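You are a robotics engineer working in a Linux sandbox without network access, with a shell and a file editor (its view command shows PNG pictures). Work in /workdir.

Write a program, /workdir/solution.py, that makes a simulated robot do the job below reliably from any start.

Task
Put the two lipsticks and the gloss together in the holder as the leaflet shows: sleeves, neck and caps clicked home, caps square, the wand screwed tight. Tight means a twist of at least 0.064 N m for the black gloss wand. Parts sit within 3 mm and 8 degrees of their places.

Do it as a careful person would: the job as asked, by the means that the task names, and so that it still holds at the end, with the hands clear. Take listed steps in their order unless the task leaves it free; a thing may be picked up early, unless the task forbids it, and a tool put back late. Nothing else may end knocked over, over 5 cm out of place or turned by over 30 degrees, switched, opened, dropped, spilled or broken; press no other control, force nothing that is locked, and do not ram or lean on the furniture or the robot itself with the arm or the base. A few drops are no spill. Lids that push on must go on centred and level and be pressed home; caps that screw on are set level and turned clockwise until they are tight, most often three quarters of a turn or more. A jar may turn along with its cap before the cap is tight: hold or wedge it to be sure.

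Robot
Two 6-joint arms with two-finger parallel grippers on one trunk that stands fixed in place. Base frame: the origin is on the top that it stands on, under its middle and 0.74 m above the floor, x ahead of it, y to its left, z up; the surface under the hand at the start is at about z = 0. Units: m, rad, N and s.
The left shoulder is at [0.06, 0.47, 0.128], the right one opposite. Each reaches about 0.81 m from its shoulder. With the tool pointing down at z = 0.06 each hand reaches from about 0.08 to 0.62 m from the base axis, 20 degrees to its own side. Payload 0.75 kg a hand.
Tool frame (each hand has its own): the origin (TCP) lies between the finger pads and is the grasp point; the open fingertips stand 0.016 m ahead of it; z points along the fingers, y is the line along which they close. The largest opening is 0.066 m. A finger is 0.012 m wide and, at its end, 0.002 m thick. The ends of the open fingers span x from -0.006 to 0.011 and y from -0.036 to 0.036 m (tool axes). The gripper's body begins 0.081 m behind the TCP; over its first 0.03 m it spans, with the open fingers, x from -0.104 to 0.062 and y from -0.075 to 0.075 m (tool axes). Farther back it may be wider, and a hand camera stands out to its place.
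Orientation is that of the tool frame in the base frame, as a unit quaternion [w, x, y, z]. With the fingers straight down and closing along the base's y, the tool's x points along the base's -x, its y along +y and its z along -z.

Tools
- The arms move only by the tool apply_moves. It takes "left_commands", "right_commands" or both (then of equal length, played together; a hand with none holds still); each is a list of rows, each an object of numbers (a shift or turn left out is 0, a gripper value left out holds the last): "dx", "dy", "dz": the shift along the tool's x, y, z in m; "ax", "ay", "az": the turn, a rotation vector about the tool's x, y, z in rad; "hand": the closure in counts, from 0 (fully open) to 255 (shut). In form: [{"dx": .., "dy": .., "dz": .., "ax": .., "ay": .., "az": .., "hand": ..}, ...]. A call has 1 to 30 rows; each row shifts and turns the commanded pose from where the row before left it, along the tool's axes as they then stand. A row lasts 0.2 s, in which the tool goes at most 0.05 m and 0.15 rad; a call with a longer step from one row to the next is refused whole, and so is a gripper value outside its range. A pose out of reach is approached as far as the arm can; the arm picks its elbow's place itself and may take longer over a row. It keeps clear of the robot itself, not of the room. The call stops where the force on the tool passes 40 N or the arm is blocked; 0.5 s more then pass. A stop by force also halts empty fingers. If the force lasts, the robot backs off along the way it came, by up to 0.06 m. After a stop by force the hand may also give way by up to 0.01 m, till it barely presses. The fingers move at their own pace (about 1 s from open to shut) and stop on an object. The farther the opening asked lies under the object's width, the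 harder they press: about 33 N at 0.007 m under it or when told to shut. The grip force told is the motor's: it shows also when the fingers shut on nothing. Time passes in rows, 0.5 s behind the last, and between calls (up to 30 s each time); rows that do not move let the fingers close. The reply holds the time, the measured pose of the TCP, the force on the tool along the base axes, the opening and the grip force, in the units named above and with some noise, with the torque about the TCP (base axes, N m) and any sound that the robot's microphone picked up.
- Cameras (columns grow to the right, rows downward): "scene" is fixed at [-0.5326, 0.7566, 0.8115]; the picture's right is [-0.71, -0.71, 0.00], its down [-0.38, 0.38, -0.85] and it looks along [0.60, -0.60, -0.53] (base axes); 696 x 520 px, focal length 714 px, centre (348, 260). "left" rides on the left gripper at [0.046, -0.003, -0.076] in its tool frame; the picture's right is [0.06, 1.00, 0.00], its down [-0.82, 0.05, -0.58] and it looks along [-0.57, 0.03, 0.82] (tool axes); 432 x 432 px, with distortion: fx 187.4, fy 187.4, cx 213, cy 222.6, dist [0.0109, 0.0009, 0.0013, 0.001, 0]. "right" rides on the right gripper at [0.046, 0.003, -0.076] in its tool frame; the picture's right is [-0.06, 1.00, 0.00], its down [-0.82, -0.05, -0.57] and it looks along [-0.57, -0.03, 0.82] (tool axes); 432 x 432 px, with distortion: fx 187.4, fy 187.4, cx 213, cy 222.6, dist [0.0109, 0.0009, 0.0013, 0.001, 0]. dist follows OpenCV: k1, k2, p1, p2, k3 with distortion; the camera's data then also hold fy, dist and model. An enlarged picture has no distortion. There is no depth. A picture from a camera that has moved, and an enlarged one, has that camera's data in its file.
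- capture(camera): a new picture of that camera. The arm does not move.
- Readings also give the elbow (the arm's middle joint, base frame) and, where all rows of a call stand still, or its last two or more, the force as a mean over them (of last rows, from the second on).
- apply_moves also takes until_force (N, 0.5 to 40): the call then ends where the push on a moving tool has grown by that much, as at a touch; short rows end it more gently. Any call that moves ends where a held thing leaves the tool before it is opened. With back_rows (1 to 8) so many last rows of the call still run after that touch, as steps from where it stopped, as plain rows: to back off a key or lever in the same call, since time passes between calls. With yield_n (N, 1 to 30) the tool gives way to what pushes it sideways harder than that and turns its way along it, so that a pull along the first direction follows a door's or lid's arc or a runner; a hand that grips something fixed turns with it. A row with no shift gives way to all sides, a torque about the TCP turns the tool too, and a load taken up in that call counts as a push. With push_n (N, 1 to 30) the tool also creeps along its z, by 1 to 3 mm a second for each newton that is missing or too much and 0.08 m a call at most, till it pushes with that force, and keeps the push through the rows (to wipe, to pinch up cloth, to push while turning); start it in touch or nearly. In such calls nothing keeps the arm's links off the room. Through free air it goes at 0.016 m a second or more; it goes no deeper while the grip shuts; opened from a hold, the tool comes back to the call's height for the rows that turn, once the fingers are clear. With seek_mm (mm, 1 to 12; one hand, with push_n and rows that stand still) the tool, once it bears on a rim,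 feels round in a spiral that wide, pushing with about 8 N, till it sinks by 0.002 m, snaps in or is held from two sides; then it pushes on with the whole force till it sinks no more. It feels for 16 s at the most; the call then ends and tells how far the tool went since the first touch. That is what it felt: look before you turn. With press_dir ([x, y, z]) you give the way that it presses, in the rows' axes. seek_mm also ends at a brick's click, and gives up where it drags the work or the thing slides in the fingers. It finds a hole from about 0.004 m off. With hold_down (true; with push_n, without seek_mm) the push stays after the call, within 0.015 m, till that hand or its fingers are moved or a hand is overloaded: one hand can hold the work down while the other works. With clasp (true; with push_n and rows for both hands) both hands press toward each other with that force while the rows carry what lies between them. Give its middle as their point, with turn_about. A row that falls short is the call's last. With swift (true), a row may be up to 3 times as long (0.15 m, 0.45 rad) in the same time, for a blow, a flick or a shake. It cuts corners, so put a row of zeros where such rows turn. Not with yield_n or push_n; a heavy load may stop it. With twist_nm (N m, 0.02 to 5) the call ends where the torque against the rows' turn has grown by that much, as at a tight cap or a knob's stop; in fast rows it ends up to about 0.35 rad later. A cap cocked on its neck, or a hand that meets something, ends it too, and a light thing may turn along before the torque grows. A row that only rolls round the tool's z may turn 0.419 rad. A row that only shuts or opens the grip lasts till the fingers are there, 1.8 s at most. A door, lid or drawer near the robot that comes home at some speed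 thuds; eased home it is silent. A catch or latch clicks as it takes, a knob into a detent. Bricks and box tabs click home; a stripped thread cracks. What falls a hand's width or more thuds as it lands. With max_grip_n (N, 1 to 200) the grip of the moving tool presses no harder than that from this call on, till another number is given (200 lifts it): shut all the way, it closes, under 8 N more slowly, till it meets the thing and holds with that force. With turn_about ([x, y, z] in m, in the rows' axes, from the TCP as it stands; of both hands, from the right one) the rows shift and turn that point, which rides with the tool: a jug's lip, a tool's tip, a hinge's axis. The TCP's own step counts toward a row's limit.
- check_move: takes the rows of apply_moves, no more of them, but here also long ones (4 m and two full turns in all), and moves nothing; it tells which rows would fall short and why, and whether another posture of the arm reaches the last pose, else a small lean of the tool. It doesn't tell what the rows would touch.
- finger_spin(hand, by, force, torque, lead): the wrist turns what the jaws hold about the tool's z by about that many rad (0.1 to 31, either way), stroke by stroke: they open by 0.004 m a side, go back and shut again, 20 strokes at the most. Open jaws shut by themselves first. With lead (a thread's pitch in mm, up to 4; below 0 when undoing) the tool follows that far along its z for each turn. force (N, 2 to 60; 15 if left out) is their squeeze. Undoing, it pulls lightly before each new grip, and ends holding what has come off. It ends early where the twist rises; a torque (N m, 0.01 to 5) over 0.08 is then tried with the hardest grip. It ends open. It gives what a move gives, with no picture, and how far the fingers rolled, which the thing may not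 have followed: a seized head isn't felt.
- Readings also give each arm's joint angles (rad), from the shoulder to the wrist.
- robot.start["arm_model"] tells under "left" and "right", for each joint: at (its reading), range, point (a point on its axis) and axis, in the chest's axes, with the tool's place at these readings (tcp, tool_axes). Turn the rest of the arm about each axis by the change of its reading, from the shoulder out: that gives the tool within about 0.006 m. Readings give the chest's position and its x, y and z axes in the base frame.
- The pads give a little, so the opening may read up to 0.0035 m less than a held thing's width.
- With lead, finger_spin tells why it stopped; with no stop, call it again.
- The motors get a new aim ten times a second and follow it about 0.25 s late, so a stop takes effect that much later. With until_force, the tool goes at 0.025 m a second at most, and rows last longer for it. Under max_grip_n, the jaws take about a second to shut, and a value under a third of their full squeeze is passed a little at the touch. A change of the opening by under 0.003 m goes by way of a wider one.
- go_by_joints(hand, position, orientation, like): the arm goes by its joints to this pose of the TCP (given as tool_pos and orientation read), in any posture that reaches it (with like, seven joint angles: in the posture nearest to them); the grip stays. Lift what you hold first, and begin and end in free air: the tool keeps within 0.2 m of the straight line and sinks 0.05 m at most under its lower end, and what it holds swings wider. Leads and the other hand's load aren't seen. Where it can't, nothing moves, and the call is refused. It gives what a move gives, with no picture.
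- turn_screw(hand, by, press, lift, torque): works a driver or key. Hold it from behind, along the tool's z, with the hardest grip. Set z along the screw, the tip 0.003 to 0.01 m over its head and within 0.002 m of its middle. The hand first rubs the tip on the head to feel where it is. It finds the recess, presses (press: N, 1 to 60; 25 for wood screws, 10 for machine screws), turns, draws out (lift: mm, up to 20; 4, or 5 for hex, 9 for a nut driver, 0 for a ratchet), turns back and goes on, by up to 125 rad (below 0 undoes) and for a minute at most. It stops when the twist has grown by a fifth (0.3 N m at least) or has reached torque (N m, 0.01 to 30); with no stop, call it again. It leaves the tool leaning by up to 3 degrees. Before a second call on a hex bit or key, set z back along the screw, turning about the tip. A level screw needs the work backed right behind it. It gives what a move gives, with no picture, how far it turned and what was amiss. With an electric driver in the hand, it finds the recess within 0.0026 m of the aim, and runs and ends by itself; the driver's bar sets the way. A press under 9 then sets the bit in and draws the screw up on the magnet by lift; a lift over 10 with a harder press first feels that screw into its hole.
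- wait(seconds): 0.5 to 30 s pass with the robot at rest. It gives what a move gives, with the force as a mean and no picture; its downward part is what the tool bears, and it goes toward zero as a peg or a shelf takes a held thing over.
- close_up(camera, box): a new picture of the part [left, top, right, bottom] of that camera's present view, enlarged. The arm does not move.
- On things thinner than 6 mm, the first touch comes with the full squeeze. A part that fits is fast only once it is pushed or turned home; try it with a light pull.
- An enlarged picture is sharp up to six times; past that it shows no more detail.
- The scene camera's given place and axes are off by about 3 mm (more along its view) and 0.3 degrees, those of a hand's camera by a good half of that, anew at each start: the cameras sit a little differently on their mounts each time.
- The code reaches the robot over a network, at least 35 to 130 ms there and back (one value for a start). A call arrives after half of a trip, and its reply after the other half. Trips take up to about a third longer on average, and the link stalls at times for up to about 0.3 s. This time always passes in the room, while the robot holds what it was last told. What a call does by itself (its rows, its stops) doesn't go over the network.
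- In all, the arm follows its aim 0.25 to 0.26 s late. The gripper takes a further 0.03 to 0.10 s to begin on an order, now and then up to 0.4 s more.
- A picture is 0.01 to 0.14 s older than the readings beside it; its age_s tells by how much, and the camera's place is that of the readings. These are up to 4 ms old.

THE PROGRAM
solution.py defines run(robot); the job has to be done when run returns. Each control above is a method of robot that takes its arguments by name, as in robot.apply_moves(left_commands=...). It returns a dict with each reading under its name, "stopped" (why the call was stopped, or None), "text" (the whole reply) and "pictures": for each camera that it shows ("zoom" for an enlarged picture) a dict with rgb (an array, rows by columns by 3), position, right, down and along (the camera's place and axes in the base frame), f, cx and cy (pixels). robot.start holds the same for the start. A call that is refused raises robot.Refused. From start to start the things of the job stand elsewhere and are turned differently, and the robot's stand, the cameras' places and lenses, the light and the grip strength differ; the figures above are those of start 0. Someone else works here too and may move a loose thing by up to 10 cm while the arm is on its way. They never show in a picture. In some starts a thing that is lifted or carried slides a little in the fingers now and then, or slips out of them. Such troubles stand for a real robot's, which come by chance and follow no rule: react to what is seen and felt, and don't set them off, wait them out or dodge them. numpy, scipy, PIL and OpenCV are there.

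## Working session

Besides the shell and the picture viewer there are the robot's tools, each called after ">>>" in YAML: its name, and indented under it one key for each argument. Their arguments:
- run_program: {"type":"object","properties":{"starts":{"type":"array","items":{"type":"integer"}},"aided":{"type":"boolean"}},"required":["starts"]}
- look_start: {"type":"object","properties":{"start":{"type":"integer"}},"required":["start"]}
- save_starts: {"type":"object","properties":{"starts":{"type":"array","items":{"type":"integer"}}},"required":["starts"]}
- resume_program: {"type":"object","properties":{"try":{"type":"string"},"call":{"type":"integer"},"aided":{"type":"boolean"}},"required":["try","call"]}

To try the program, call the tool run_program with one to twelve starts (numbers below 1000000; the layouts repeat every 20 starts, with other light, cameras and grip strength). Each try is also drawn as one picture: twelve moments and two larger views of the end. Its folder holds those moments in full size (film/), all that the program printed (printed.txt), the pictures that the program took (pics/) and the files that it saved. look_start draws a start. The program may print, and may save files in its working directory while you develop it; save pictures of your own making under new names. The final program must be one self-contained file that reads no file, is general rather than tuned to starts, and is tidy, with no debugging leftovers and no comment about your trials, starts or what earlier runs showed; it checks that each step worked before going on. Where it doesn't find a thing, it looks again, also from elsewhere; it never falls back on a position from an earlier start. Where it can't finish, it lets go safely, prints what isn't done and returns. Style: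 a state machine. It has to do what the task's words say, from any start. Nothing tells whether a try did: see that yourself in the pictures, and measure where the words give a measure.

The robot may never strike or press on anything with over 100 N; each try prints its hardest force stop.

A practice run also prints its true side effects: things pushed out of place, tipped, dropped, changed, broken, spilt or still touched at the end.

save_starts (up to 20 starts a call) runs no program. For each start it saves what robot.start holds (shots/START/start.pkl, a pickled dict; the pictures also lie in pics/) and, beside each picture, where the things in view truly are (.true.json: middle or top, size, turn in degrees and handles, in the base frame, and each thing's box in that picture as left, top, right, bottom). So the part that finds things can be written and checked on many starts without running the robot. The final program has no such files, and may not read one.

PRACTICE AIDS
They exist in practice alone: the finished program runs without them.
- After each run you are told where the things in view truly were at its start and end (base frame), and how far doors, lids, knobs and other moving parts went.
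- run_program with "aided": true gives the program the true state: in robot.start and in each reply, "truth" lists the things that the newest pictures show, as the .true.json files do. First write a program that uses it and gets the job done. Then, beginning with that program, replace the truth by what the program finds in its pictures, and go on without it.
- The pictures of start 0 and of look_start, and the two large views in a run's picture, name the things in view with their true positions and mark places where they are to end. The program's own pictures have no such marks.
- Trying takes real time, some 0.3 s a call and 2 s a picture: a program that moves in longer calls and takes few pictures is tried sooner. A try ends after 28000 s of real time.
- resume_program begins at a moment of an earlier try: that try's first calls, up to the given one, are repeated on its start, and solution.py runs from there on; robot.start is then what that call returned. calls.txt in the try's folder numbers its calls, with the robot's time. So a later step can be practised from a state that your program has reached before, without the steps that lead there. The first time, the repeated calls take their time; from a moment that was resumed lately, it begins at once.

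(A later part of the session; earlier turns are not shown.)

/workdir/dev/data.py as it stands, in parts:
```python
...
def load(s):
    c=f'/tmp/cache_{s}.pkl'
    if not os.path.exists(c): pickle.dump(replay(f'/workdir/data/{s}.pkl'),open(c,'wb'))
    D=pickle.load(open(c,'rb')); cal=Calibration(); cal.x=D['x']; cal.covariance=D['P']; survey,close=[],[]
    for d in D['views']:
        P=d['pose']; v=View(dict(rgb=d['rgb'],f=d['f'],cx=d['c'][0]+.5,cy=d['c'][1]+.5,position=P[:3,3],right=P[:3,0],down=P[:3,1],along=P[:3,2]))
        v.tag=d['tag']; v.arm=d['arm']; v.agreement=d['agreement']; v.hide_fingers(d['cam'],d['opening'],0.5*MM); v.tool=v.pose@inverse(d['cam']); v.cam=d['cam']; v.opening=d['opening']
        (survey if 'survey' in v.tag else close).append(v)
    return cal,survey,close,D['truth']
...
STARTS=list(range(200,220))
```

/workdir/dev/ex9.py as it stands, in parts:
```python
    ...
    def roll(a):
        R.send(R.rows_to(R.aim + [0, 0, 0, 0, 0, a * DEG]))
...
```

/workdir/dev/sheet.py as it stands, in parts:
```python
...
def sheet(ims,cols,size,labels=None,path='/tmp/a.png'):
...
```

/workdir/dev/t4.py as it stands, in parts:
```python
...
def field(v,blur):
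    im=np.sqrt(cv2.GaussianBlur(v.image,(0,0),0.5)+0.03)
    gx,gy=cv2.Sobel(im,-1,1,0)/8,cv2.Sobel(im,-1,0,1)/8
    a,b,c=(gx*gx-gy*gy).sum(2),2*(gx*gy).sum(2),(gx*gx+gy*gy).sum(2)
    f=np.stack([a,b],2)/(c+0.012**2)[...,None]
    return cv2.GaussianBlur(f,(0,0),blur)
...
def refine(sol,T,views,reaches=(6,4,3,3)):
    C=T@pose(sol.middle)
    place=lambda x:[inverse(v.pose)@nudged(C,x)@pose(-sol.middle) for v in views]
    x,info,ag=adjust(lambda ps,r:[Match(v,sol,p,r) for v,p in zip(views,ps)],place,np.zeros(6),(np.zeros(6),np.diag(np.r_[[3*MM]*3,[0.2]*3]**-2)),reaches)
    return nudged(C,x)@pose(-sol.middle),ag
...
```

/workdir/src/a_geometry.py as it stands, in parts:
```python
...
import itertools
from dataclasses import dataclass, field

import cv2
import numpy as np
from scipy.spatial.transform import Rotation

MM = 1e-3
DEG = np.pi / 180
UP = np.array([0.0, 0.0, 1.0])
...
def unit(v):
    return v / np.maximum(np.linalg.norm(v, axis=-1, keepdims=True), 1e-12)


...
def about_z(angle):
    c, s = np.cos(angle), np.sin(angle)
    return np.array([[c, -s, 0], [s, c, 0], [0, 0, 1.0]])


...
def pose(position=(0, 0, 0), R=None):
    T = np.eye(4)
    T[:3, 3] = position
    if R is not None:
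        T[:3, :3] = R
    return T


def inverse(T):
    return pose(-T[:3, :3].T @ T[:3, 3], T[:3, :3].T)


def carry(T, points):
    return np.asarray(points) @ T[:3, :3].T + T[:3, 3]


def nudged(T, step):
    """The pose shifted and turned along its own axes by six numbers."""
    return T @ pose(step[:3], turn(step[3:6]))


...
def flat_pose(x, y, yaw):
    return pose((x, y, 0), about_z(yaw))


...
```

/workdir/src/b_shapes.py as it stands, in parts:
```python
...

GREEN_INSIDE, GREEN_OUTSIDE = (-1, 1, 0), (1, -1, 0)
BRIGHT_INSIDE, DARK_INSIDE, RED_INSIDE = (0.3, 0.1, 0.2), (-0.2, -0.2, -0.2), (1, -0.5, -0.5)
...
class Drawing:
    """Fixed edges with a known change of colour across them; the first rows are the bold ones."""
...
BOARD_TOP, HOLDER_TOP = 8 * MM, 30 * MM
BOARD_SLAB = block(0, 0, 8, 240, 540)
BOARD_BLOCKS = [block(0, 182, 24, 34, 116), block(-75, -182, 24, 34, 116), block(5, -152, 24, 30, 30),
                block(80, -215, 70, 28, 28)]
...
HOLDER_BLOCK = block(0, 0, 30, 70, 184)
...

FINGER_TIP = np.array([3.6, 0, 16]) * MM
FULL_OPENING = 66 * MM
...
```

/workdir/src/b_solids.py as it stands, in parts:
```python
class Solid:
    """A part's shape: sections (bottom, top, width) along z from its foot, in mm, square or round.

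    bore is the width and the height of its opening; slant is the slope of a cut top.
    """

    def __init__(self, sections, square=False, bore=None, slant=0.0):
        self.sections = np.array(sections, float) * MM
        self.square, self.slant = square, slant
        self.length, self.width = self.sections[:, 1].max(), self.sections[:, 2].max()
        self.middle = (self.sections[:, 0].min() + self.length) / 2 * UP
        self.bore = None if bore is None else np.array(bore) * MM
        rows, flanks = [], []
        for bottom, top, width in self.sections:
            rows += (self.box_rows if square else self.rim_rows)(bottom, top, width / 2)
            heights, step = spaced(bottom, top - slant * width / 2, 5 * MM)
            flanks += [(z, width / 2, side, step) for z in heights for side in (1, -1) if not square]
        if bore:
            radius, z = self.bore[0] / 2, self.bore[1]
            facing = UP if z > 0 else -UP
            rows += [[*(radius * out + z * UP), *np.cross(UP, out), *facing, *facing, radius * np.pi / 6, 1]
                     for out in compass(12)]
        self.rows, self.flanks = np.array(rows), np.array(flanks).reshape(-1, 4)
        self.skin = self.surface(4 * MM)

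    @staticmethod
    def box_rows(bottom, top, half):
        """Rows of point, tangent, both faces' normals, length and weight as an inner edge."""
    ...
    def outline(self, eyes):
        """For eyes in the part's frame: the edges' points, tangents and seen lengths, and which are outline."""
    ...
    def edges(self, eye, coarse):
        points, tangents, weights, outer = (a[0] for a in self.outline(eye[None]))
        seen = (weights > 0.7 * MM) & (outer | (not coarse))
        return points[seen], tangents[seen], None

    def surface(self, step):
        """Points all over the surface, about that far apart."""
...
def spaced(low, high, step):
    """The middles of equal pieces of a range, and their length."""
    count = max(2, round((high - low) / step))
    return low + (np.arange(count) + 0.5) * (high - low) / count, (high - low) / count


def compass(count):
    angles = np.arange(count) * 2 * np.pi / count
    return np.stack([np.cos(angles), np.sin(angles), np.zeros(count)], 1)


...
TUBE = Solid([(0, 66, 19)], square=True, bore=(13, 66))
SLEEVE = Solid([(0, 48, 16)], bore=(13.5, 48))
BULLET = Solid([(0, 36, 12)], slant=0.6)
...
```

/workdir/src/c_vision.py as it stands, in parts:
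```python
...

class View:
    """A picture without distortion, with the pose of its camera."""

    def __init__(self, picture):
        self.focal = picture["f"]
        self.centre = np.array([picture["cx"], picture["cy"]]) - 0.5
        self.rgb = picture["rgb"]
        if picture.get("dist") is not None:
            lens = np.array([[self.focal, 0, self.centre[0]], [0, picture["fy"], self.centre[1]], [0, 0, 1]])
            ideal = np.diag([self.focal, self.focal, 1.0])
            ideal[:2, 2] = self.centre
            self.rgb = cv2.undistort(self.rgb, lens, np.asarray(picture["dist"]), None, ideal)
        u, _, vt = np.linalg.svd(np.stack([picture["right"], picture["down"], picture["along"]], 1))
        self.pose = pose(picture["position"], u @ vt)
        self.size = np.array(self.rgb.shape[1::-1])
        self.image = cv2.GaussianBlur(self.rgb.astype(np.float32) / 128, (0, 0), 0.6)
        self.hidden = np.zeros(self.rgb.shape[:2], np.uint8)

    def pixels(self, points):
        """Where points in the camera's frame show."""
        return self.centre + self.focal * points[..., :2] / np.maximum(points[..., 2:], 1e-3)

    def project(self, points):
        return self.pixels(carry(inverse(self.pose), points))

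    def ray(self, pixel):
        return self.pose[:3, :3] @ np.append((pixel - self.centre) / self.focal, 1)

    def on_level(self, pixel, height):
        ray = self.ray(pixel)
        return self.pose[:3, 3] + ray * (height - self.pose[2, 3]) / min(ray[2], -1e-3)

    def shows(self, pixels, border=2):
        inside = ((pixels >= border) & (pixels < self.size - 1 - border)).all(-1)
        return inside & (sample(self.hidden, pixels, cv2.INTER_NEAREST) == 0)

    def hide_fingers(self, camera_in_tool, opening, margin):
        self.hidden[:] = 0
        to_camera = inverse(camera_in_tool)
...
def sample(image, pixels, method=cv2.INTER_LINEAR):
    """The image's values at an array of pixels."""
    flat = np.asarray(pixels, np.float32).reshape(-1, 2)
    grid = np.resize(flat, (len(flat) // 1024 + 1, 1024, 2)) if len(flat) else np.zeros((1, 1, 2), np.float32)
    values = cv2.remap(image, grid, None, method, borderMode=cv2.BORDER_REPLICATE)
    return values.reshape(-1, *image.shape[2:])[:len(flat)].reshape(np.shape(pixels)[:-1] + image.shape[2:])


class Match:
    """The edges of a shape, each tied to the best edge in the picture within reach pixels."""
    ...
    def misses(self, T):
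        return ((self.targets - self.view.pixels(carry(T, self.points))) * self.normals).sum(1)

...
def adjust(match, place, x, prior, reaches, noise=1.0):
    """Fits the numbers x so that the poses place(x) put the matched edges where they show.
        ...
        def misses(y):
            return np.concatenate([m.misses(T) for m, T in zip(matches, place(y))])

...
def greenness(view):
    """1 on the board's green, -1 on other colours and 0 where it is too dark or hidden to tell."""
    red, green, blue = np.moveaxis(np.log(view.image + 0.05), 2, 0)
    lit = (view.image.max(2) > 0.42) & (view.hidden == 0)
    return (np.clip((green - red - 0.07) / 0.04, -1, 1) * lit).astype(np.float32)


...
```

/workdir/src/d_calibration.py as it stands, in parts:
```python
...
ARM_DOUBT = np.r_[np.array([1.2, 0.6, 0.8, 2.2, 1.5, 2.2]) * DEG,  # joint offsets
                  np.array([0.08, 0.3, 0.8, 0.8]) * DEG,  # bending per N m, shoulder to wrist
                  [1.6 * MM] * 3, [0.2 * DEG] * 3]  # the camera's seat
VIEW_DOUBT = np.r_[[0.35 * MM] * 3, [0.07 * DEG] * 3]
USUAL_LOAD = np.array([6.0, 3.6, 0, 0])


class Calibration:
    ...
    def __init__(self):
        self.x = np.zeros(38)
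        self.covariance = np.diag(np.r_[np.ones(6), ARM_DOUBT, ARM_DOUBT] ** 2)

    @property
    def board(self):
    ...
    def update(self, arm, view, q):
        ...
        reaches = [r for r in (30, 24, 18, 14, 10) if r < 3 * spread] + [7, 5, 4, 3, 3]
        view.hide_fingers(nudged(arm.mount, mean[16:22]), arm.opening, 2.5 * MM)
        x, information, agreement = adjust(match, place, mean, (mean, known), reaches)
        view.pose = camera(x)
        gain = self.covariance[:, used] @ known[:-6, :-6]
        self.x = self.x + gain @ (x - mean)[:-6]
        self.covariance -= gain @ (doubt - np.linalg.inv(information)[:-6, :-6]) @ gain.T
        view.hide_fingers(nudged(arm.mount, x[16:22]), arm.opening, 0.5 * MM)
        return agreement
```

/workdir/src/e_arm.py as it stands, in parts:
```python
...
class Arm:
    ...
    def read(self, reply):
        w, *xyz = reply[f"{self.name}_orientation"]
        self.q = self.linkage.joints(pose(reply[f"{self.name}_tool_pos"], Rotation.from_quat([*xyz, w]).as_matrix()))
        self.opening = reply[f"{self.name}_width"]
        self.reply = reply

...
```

View /tmp/a.png

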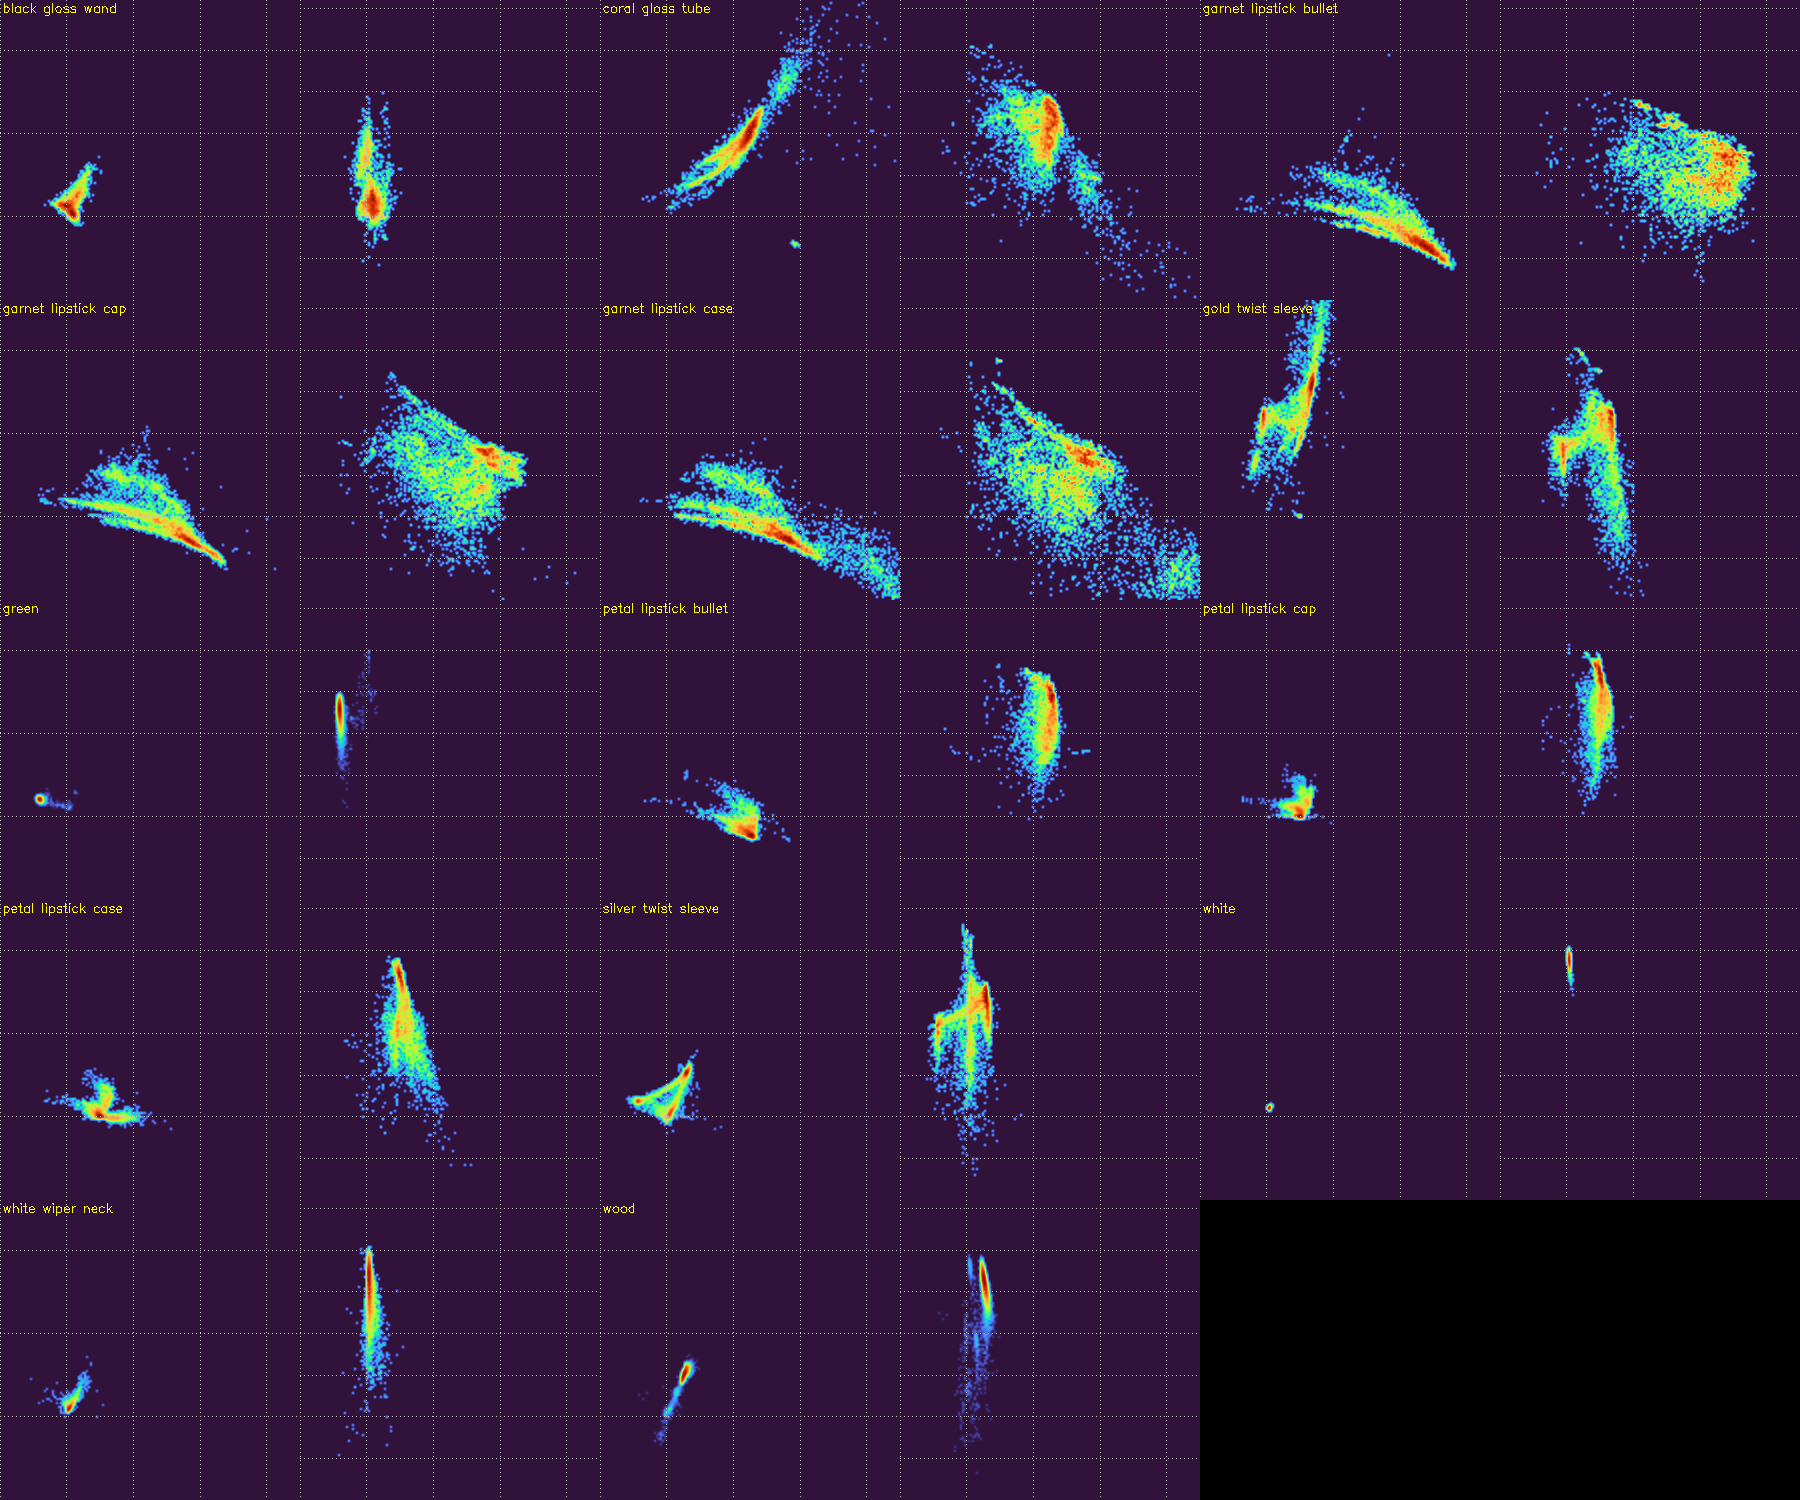

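```bash
cd /workdir/dev; cat > t8.py <<'E'
from t4 import *
ims=[]
for s in (206,211,215):
    cal,sv,cl,T=load(s); t=T['lip set leaflet']; P=flat_pose(*t['centre'][:2],(t['yaw']+90)*DEG)
    for v in [sv[0],sv[3],sv[4],sv[12]]:
        im=v.rgb.copy()
        c=np.array([[-0.0965,-0.21,0],[-0.0965,0.21,0],[0.0385,0.21,0.265],[0.0385,-0.21,0.265]])
        for a,b in zip(c,np.roll(c,1,0)):
            Q=carry(P,np.linspace(a,b,40)); Q=Q[carry(inverse(v.pose),Q)[:,2]>0.02]
            for u in v.project(Q): cv2.circle(im,tuple(np.clip(u,-999,999).round().astype(int)),1,(255,0,0),-1)
        ims.append(im)
sheet(ims,4,432)
E
python3 t8.py; grep leaflet ../truth_all.txt | awk '{print $4,$5,$6,$7,$8,$9,$10}' | paste - - 
```

```text
[0.559, 0.019, 0.133] [0.42, 0.193, 0.265] -90.0	[0.565, -0.06, 0.133] [0.42, 0.193, 0.265] -90.0
[0.565, -0.01, 0.133] [0.42, 0.193, 0.265] -90.0	[0.565, -0.01, 0.133] [0.42, 0.193, 0.265] -90.0
[0.566, -0.064, 0.133] [0.42, 0.193, 0.265] -90.0	[0.565, -0.01, 0.133] [0.42, 0.193, 0.265] -90.0
[0.536, 0.007, 0.133] [0.42, 0.193, 0.265] -89.0	[0.543, -0.011, 0.133] [0.42, 0.193, 0.265] -88.0
[0.614, -0.032, 0.133] [0.42, 0.193, 0.265] -91.0	[0.565, -0.01, 0.133] [0.42, 0.193, 0.265] -90.0
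[0.615, -0.01, 0.133] [0.42, 0.193, 0.265] -90.0	[0.598, 0.043, 0.133] [0.42, 0.193, 0.265] -91.0
[0.543, -0.045, 0.133] [0.42, 0.193, 0.265] -93.0	[0.565, -0.01, 0.133] [0.42, 0.193, 0.265] -90.0
[0.615, 0.03, 0.133] [0.42, 0.193, 0.265] -89.0	[0.565, -0.01, 0.133] [0.42, 0.193, 0.265] -90.0
[0.615, -0.06, 0.133] [0.42, 0.193, 0.265] -90.0	[0.555, -0.049, 0.133] [0.42, 0.193, 0.265] -92.0
[0.536, -0.02, 0.133] [0.42, 0.193, 0.265] -89.0	[0.607, -0.025, 0.133] [0.42, 0.193, 0.265] -90.0
```

View /tmp/a.png

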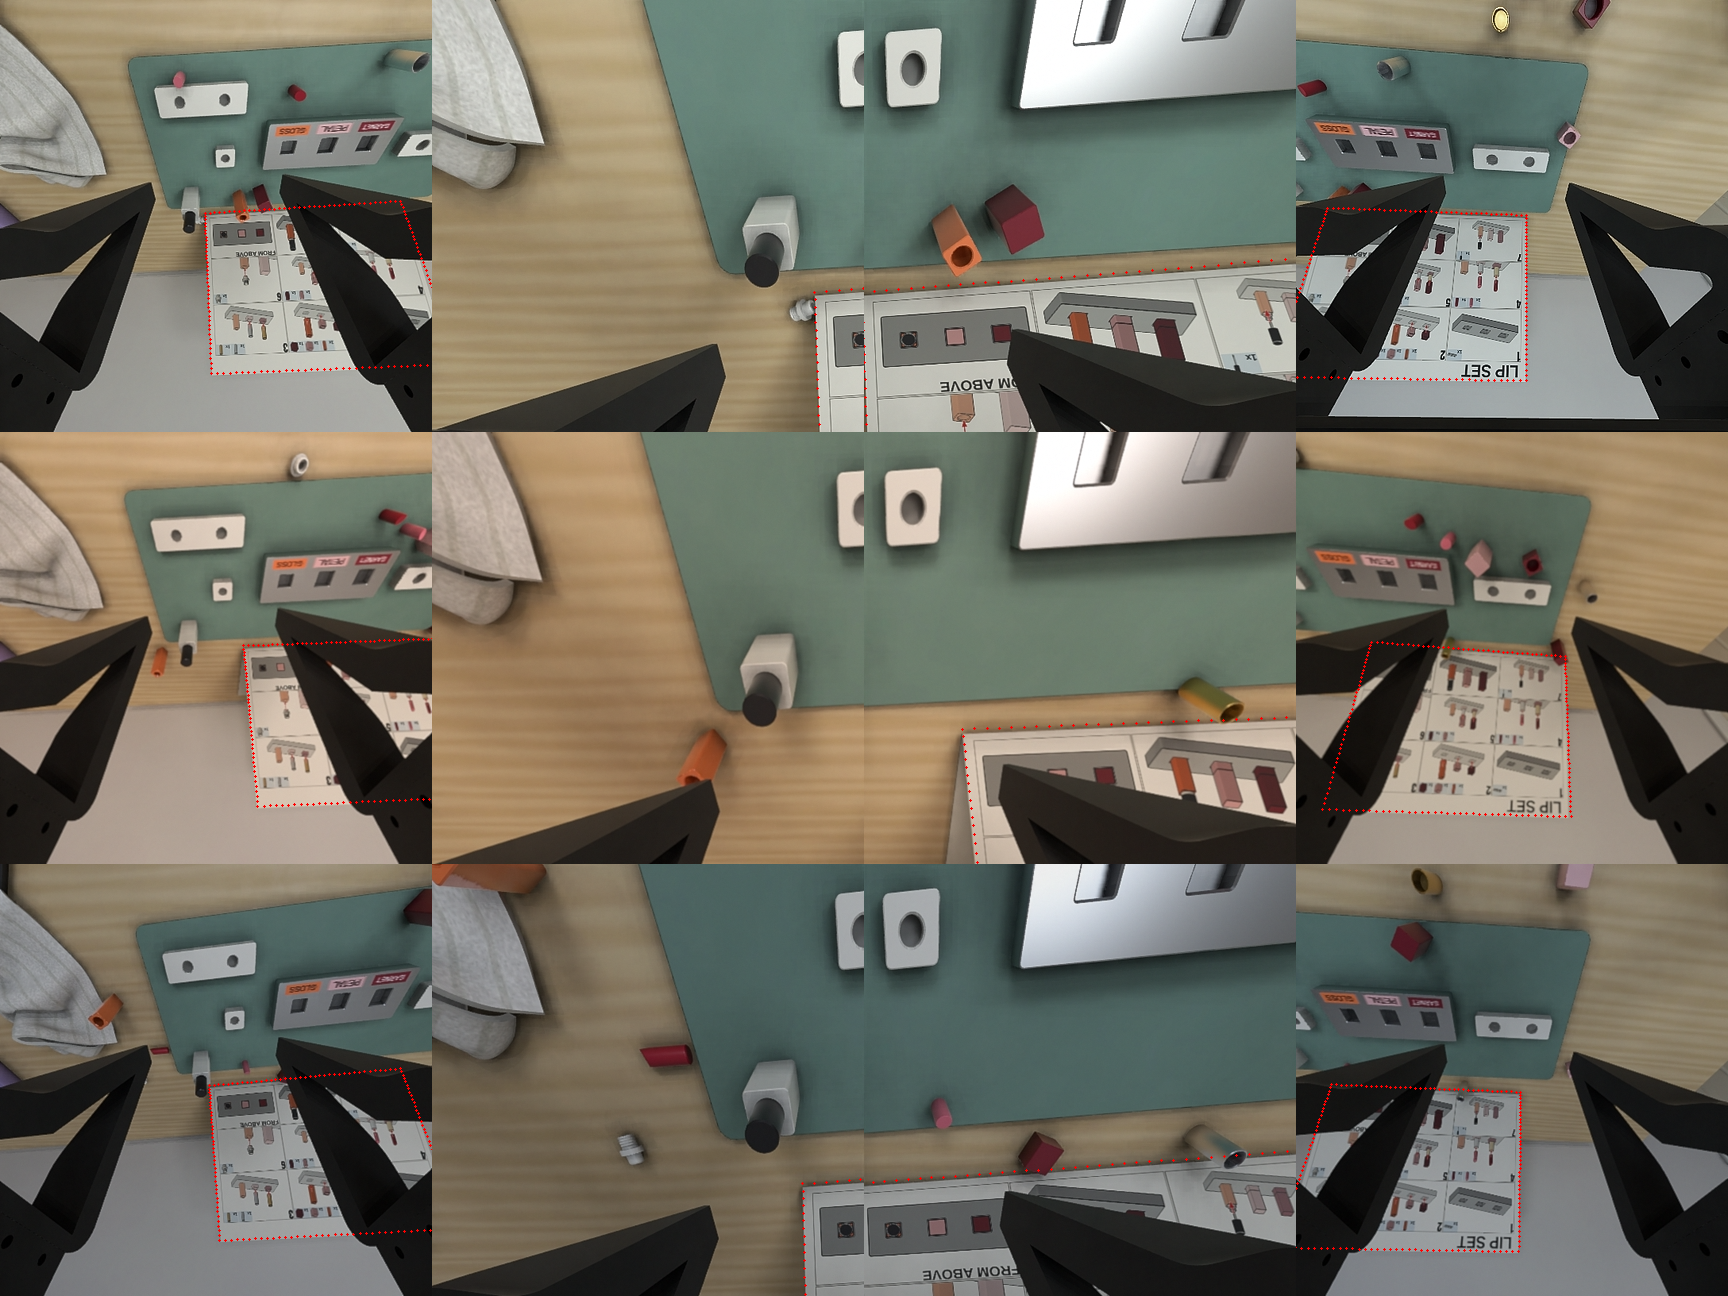

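```bash
cd /workdir; python3 - <<'E'
s=open('src/b_solids.py').read()
s=s.replace('''    bore is the width and the height of its opening; slant is the slope of a cut top.
    """

    def __init__(self, sections, square=False, bore=None, slant=0.0):''','''    bores are the widths and heights of its openings, slant is the slope of a cut top, and
    ridges are the heights of a thread's turns.
    """

    def __init__(self, sections, square=False, bores=(), slant=0.0, ridges=()):''')
s=s.replace('''        self.bore = None if bore is None else np.array(bore) * MM
        rows, flanks = [], []
''','''        rows = [[*(self.sections[-1, 2] / 2 * out + z * MM * UP), *np.cross(UP, out), *out, *out, 3 * MM, 0.5]
                for z in ridges for out in compass(12)]
        self.texture, flanks = len(rows), []
''')
s=s.replace('''        if bore:
            radius, z = self.bore[0] / 2, self.bore[1]
            facing = UP if z > 0 else -UP
''','''        for width, z in np.reshape(bores, (-1, 2)) * MM:
            radius, facing = width / 2, UP if z > 0 else -UP
''')
s=s.replace('''        self.skin = self.surface(4 * MM)
''','''        self.skin = self.surface(4 * MM)
        self.core = np.array([0.3 * width * out + z * UP for bottom, top, width in self.sections
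                              for z in spaced(bottom, top - slant * width / 2, 12 * MM)[0] for out in compass(4)])
''')
s=s.replace('''        seen = (weights > 0.7 * MM) & (outer | (not coarse))
''','''        seen = (weights > 0.7 * MM) & (outer | (not coarse))
        seen[:self.texture] = False
''')
s=s[:s.index('CASE =')]+'''CASE = Solid([(0, 24, 22)], square=True, bores=[(17, 24)])
TUBE = Solid([(0, 66, 19)], square=True, bores=[(13, 66)])
SLEEVE = Solid([(0, 48, 15.7)], bores=[(13.2, 48)])
BULLET = Solid([(0, 36, 11.8)], slant=0.6)
CAP = Solid([(0, 51, 22)], square=True, bores=[(17, 0)])
NECK = Solid([(0, 8, 12), (8, 12, 18), (12, 22, 12.5)], bores=[(6.6, 0), (7, 22)], ridges=(15, 17.5, 20))
WAND = Solid([(54, 88, 19)])
'''
open('src/b_solids.py','w').write(s)
E
cat > dev/t9.py <<'E'
# fit of shape numbers over many close views
from t4 import *
items=[]
for s in STARTS:
    cal,sv,cl,T=load(s); ref=pickle.load(open(f'/workdir/data/ref{s}.pkl','rb'))
    for n,P in ref.items():
        for v in cl:
            if v.tag=='close '+n: v.field=field(v,0.7); items.append((n.split()[-1],v,P,T[n]['tilt']))
def make(kind,p):
    if kind=='case': return Solid([(0,p[0],p[1])],square=True,bores=[(p[2],p[0])])
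    if kind=='tube': return Solid([(0,p[0],p[1])],square=True,bores=[(p[2],p[0])])
    if kind=='cap': return Solid([(0,p[0],p[1])],square=True,bores=[(p[2],0)])
    if kind=='sleeve': return Solid([(0,p[0],p[1])],bores=[(p[2],p[0])])
    if kind=='bullet': return Solid([(0,p[0],p[1])],slant=p[2]/10)
    if kind=='neck': return Solid([(0,p[0],p[1]),(p[0],p[2],p[3]),(p[2],p[4],p[5])],bores=[(p[6],0),(p[7],p[4])])
    if kind=='wand': return Solid([(54,p[0],p[1])])
for kind,p in dict(case=[24,22,17],tube=[66,19,13],cap=[51,22,17],sleeve=[48,15.7,13.2],bullet=[36,11.8,6],neck=[8,12,12,18,22,12.5,6.6,7],wand=[88,19]).items():
    p=np.array(p,float); its=[list(i) for i in items if i[0]==kind]
    for it in range(3):
        sol=make(kind,p); A=np.zeros((len(p),len(p))); b=np.zeros(len(p))
        alts=[make(kind,p+0.01*e) for e in np.eye(len(p))]
        for i in its:
            _,v,P,tilt=i
            P,_=refine(sol,P,[v],(4,3)); i[2]=P
            M=inverse(v.pose)@P; eye=inverse(M)[:3,3]
            m=Match(v,sol,M,3); pts,_,w,_=sol.outline(eye[None]); idx=[np.abs(pts[0]-q).sum(1).argmin() for q in m.points]
            if any(a.outline(eye[None])[0].shape!=pts.shape for a in alts) or not idx: continue
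            r=m.misses(M); base=v.pixels(carry(M,pts[0][idx]))
            J=np.stack([((v.pixels(carry(M,a.outline(eye[None])[0][0][idx]))-base)*m.normals).sum(1)/0.01 for a in alts],1)
            K=np.stack([(r-m.misses(nudged(M,1e-5*e)))/1e-5 for e in np.eye(6)],1); W=(1+(r/1.0)**2)**-2
            pr=np.diag(np.r_[[0.5*MM]*3,[0.03]*3]**-2)
            H=np.diag(W)-(K*W[:,None])@np.linalg.solve(K.T@(K*W[:,None])+pr,(K*W[:,None]).T)
            A+=J.T@H@J; b+=J.T@H@r
        p=p+np.linalg.solve(A+np.eye(len(p)),b)*1.3
    print(kind,p,len(its))
E
cd dev; time python3 t9.py
```

```text
case [24.229 22.067 16.31 ] 52
tube [66.43  18.877 12.879] 26
cap [51.427 21.897 17.739] 48
sleeve [47.346 15.751 13.58 ] 62
bullet [35.742 11.816  6.197] 46
neck [ 7.939 12.004 11.94  18.062 21.959 12.338  6.466  7.081] 26
wand [87.352 19.125] 20
real	0m29.304s
user	0m13.251s
sys	0m15.771s
```

```bash
cd /workdir; python3 - <<'E'
s=open('src/b_solids.py').read()
s=s.replace('bores=[(17, 24)]','bores=[(16.4, 24)]').replace('(13, 66)','(12.9, 66)').replace('(13.2, 48)','(13.5, 48)').replace('(17, 0)','(17.5, 0)').replace('(12, 22, 12.5)','(12, 22, 12.4)').replace('slant=0.6','slant=0.62')
open('src/b_solids.py','w').write(s)

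s=open('src/b_shapes.py').read()
s=s.replace('''FINGER_TIP =''','''LEAFLET_WIDTH, LEAFLET_HEIGHT, LEAFLET_LEAN = 420 * MM, 265 * MM, 0.51
LEAFLET_SLOPE = np.array([LEAFLET_LEAN, 0, 1])
LEAFLET = Drawing(
    [[1 * MM, y, 2 * MM, 0, -1, 0, *PAPER_INSIDE] for y in np.linspace(-0.2, 0.2, 41)]
    + [[*(z * LEAFLET_SLOPE + (0, side * LEAFLET_WIDTH / 2, 0)), *(-side * unit(LEAFLET_SLOPE)), *PAPER_INSIDE]
       for z in np.linspace(0.006, 0.06, 10) for side in (1, -1)])

FINGER_TIP =''')
s=s.replace('''GREEN_INSIDE, GREEN_OUTSIDE = (-1, 1, 0), (1, -1, 0)''','''GREEN_INSIDE, GREEN_OUTSIDE, PAPER_INSIDE = (-1, 1, 0), (1, -1, 0), (-0.6, 0, 1)''')
open('src/b_shapes.py','w').write(s)

s=open('src/a_geometry.py').read()
s=s.replace("from dataclasses import dataclass, field\n","from dataclasses import dataclass, field\nfrom functools import cached_property\n")
s=s.replace("from scipy.spatial.transform","from scipy import ndimage\nfrom scipy.spatial.transform")
open('src/a_geometry.py','w').write(s)

s=open('src/c_vision.py').read()
s=s.replace('''class View:
''','''HUES = {  # lines through log(red / green), log(green / blue), once the board's green is at BOARD_HUE
    "ground": [(-0.2, 0.1), (0.12, 0.24), (0.19, 0.37)],
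    "plain": [(0.0, 0.02), (0.04, 0.08)],
    "petal": [(0.22, 0.03), (0.42, 0.0), (0.62, -0.1)],
    "garnet": [(0.72, 0.02), (0.9, -0.13), (1.8, -0.45)],
    "coral": [(0.42, 0.32), (0.62, 0.5), (0.95, 1.0)],
    "gold": [(0.0, 0.55), (0.3, 0.65), (0.42, 1.4)],
}
BOARD_HUE = np.array(HUES["ground"][0])
HUE_ORIGIN, HUE_STEP = -0.6, 0.02


def hue_tables():
    """For each named colour, how likely it is over a grid of hues."""
    grid = HUE_ORIGIN + HUE_STEP * np.stack(np.meshgrid(np.arange(120), np.arange(120)), -1)
    nearness = {}
    for name, line in HUES.items():
        points = np.vstack([np.linspace(a, b, 25) for a, b in itertools.pairwise(line)])
        gap = np.linalg.norm(grid[:, :, None] - points, axis=3).min(2)
        nearness[name] = (0.04 ** 2 + gap ** 2) ** -2
    return {name: (value / sum(nearness.values())).astype(np.float32) for name, value in nearness.items()}


HUE_TABLES = hue_tables()


class View:
''')
s=s.replace('''        self.hidden = np.zeros(self.rgb.shape[:2], np.uint8)
''','''        self.hidden = np.zeros(self.rgb.shape[:2], np.uint8)
        self.cast = np.zeros(2)

    @cached_property
    def hues(self):
        return -np.diff(np.log(self.image + 0.04), axis=2)

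    @cached_property
    def colours(self):
        """For each named colour, how likely each pixel has it."""
        cells = ((self.hues - self.cast - HUE_ORIGIN) / HUE_STEP).astype(np.float32)
        return {name: cv2.remap(table, cells, None, cv2.INTER_LINEAR, borderMode=cv2.BORDER_REPLICATE)
                for name, table in HUE_TABLES.items()}

    @cached_property
    def grain(self):
        """The edges' strength, up to 1, as a vector at twice the angle of their normal."""
        image = np.sqrt(cv2.GaussianBlur(self.image, (0, 0), 0.5) + 0.03)
        x, y = cv2.Sobel(image, -1, 1, 0) / 8, cv2.Sobel(image, -1, 0, 1) / 8
        strength = (x * x + y * y).sum(2, keepdims=True) + 0.012 ** 2
        return cv2.GaussianBlur(np.stack([(x * x - y * y).sum(2), 2 * (x * y).sum(2)], 2) / strength, (0, 0), 1.4)
''')
open('src/c_vision.py','w').write(s)

s=open('src/d_calibration.py').read()
s=s.replace('''        self.covariance = np.diag(np.r_[np.ones(6), ARM_DOUBT, ARM_DOUBT] ** 2)
''','''        self.covariance = np.diag(np.r_[np.ones(6), ARM_DOUBT, ARM_DOUBT] ** 2)
        self.greens = {name: [] for name in self.ARMS}
''')
s=s.replace('''        return agreement
''','''        self.balance(view, self.greens[arm.name])
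        return agreement

    def balance(self, view, greens):
        """Sets a view's colour cast from the board's green in that camera's pictures so far."""
        pixels = view.project(carry(self.board, BOARD_SAMPLES))
        pixels = pixels[view.shows(pixels) & (sample(greenness(view), pixels) > 0)]
        greens.extend(sample(view.hues, pixels))
        if greens:
            view.cast = np.median(greens, 0) - BOARD_HUE
''')
s=s.replace('''USUAL_LOAD = np.array([6.0, 3.6, 0, 0])
''','''USUAL_LOAD = np.array([6.0, 3.6, 0, 0])
BOARD_SAMPLES = np.array(list(itertools.product(np.linspace(-0.11, 0.11, 8), np.linspace(-0.26, 0.26, 18), [BOARD_TOP])))
''')
open('src/d_calibration.py','w').write(s)

s=open('dev/data.py').read()
s=s.replace("v.opening=d['opening']\n        (survey","v.opening=d['opening']; cal.balance(v,cal.greens[v.arm])\n        (survey")
open('dev/data.py','w').write(s)
E
cat > src/f_scene.py <<'E'


# ---------------------------------------------------------------------------- the scene

@dataclass(eq=False)
class Part:
    name: str
    solid: Solid
    colour: str
    pose: np.ndarray = None  # of its foot, None while it is held or lost

    @property
    def middle(self):
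        return carry(self.pose, self.solid.middle)


def box_clearance(box, points):
    T, half = box
    gap = np.abs(carry(inverse(T), points)) - half
    return np.linalg.norm(np.maximum(gap, 0), axis=-1) + np.minimum(gap.max(-1), 0)


class Scene:
    """The fixed things on the table and the parts' last known places."""

    def __init__(self, calibration, parts):
        self.calibration, self.parts = calibration, parts
        self.leaflet = None

    @property
    def blocks(self):
        board, holder = self.calibration.board, self.calibration.holder
        return [(board @ T, half) for T, half in [BOARD_SLAB, *BOARD_BLOCKS]] + [(holder @ HOLDER_BLOCK[0], HOLDER_BLOCK[1])]

    def floor(self, points):
        """The height of the table, the board or a block under points."""
        level = np.zeros(points.shape[:-1])
        for T, half in self.blocks:
            over = (np.abs(carry(inverse(T), points)[..., :2]) < half[:2]).all(-1)
            level[over] = 2 * half[2]
        return level

    def leaflet_clearance(self, points):
        x, y, z = np.moveaxis(carry(inverse(self.leaflet), points), -1, 0)
        before = (LEAFLET_LEAN * z - x) / np.hypot(1, LEAFLET_LEAN)
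        return np.maximum(np.maximum(before, np.abs(y) - LEAFLET_WIDTH / 2), z - LEAFLET_HEIGHT)

    def rested(self, solid, poses):
        """The poses moved up or down till the solid lies on what is under it."""
        points = solid.hull @ poses[:, :3, :3].transpose(0, 2, 1) + poses[:, None, :3, 3]
        poses = poses.copy()
        poses[:, 2, 3] += (self.floor(points) - points[..., 2]).max(1)
        return poses

    def find_leaflet(self, views):
        """Places the leaflet by the border between its paper and the table."""
        board = self.calibration.board
        border = LEAFLET.rows[:, :3]
        inward = 3 * MM * np.where(LEAFLET.rows[:, 3:4] == 0, LEAFLET_SLOPE, -np.sign(border) * (0, 1, 0))

        def contrast(place):
            T = board @ flat_pose(*place)
            total = 0
            for view in views:
                inside, outside = view.project(carry(T, [border + inward, border - inward]))
                paper = sample(view.colours["plain"], inside) * sample(view.colours["ground"], outside)
                total += (paper * view.shows(inside)).sum()
            return total

        place = (0.15, 0, 0)
        for xs, ys, yaws in ((np.arange(-0.03, 0.12, 0.003), [0], np.arange(-6, 7, 1.5) * DEG),
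                             ([0], np.arange(-0.2, 0.2, 0.004), [0])):
            along = about_z(place[2])[:2, :2]
            place = max((place + np.r_[along @ (x, y), yaw] for x in xs for y in ys for yaw in yaws), key=contrast)
        start = board @ flat_pose(*place)
        x, _, _ = adjust(lambda poses, reach: [Match(v, LEAFLET, T, reach) for v, T in zip(views, poses)],
                         lambda x: [inverse(v.pose) @ start @ flat_pose(*x) for v in views],
                         np.zeros(3), (np.zeros(3), np.diag([5 * MM, 5 * MM, 2 * DEG]) ** 2 * 0 + np.diag(np.array([5 * MM, 5 * MM, 2 * DEG]) ** -2.0)), (6, 4, 3))
        self.leaflet = start @ flat_pose(*x)
E
python3 - <<'E'
s=open('/workdir/src/b_solids.py').read()
s=s.replace("""        self.skin = self.surface(4 * MM)
""","""        self.skin, self.hull = self.surface(4 * MM), self.surface(12 * MM)
""")
open('/workdir/src/b_solids.py','w').write(s)
E
cat > dev/t10.py <<'E'
from data import *
for s in STARTS:
    cal,sv,cl,T=load(s); sc=Scene(cal,[]); t0=time.time(); sc.find_leaflet([v for v in sv if 'full' in v.tag or 'survey 1' in v.tag])
    t=T['lip set leaflet']; P=flat_pose(*t['centre'][:2],(t['yaw']+90)*DEG)@pose((-0.0965,0,0)); M=inverse(P)@sc.leaflet
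    print(s,M[:2,3]/MM,'%.1f'%(M[1,0]/DEG),'%.1f'%(time.time()-t0),sv[-1].cast)
E
cd dev; python3 t10.py
```

```text
200 [1.92  0.234] -0.1 0.9 [0.007 0.02 ]
201 [1.222 0.05 ] -0.0 0.5 [0.03  0.005]
202 [ 1.119 -0.083] -0.0 0.5 [-0.029 -0.021]
203 [1.25  0.027] -0.0 0.5 [0.053 0.015]
204 [1.707 0.872] -0.5 0.4 [-0.003  0.031]
205 [ 1.041 -0.068] -0.0 0.5 [0.011 0.04 ]
206 [1.8   0.199] -0.2 0.5 [-0.072 -0.053]
207 [1.134 0.356] -0.5 0.4 [0.016 0.049]
208 [ 1.907 -0.309] 0.4 0.7 [-0.023 -0.058]
209 [ 1.291 -0.029] -0.0 0.9 [-0.009  0.029]
210 [ 1.187 -0.038] -0.0 0.4 [0.006 0.008]
211 [ 0.818 -0.653] 0.4 0.7 [0.043 0.043]
212 [1.394 0.221] 0.1 0.6 [-0.042 -0.027]
213 [1.281 0.029] -0.0 0.5 [-0.027 -0.058]
214 [1.472 0.357] -0.2 0.5 [0.019 0.053]
215 [1.298 0.096] 0.0 0.8 [-0.059 -0.079]
216 [ 1.305 -0.   ] 0.0 0.6 [-0.001  0.01 ]
217 [ 1.729 -0.656] 0.3 0.6 [0.064 0.032]
218 [1.024 0.442] -0.3 0.5 [-0.02  -0.015]
219 [1.396 0.602] -0.2 0.5 [0.009 0.074]
```

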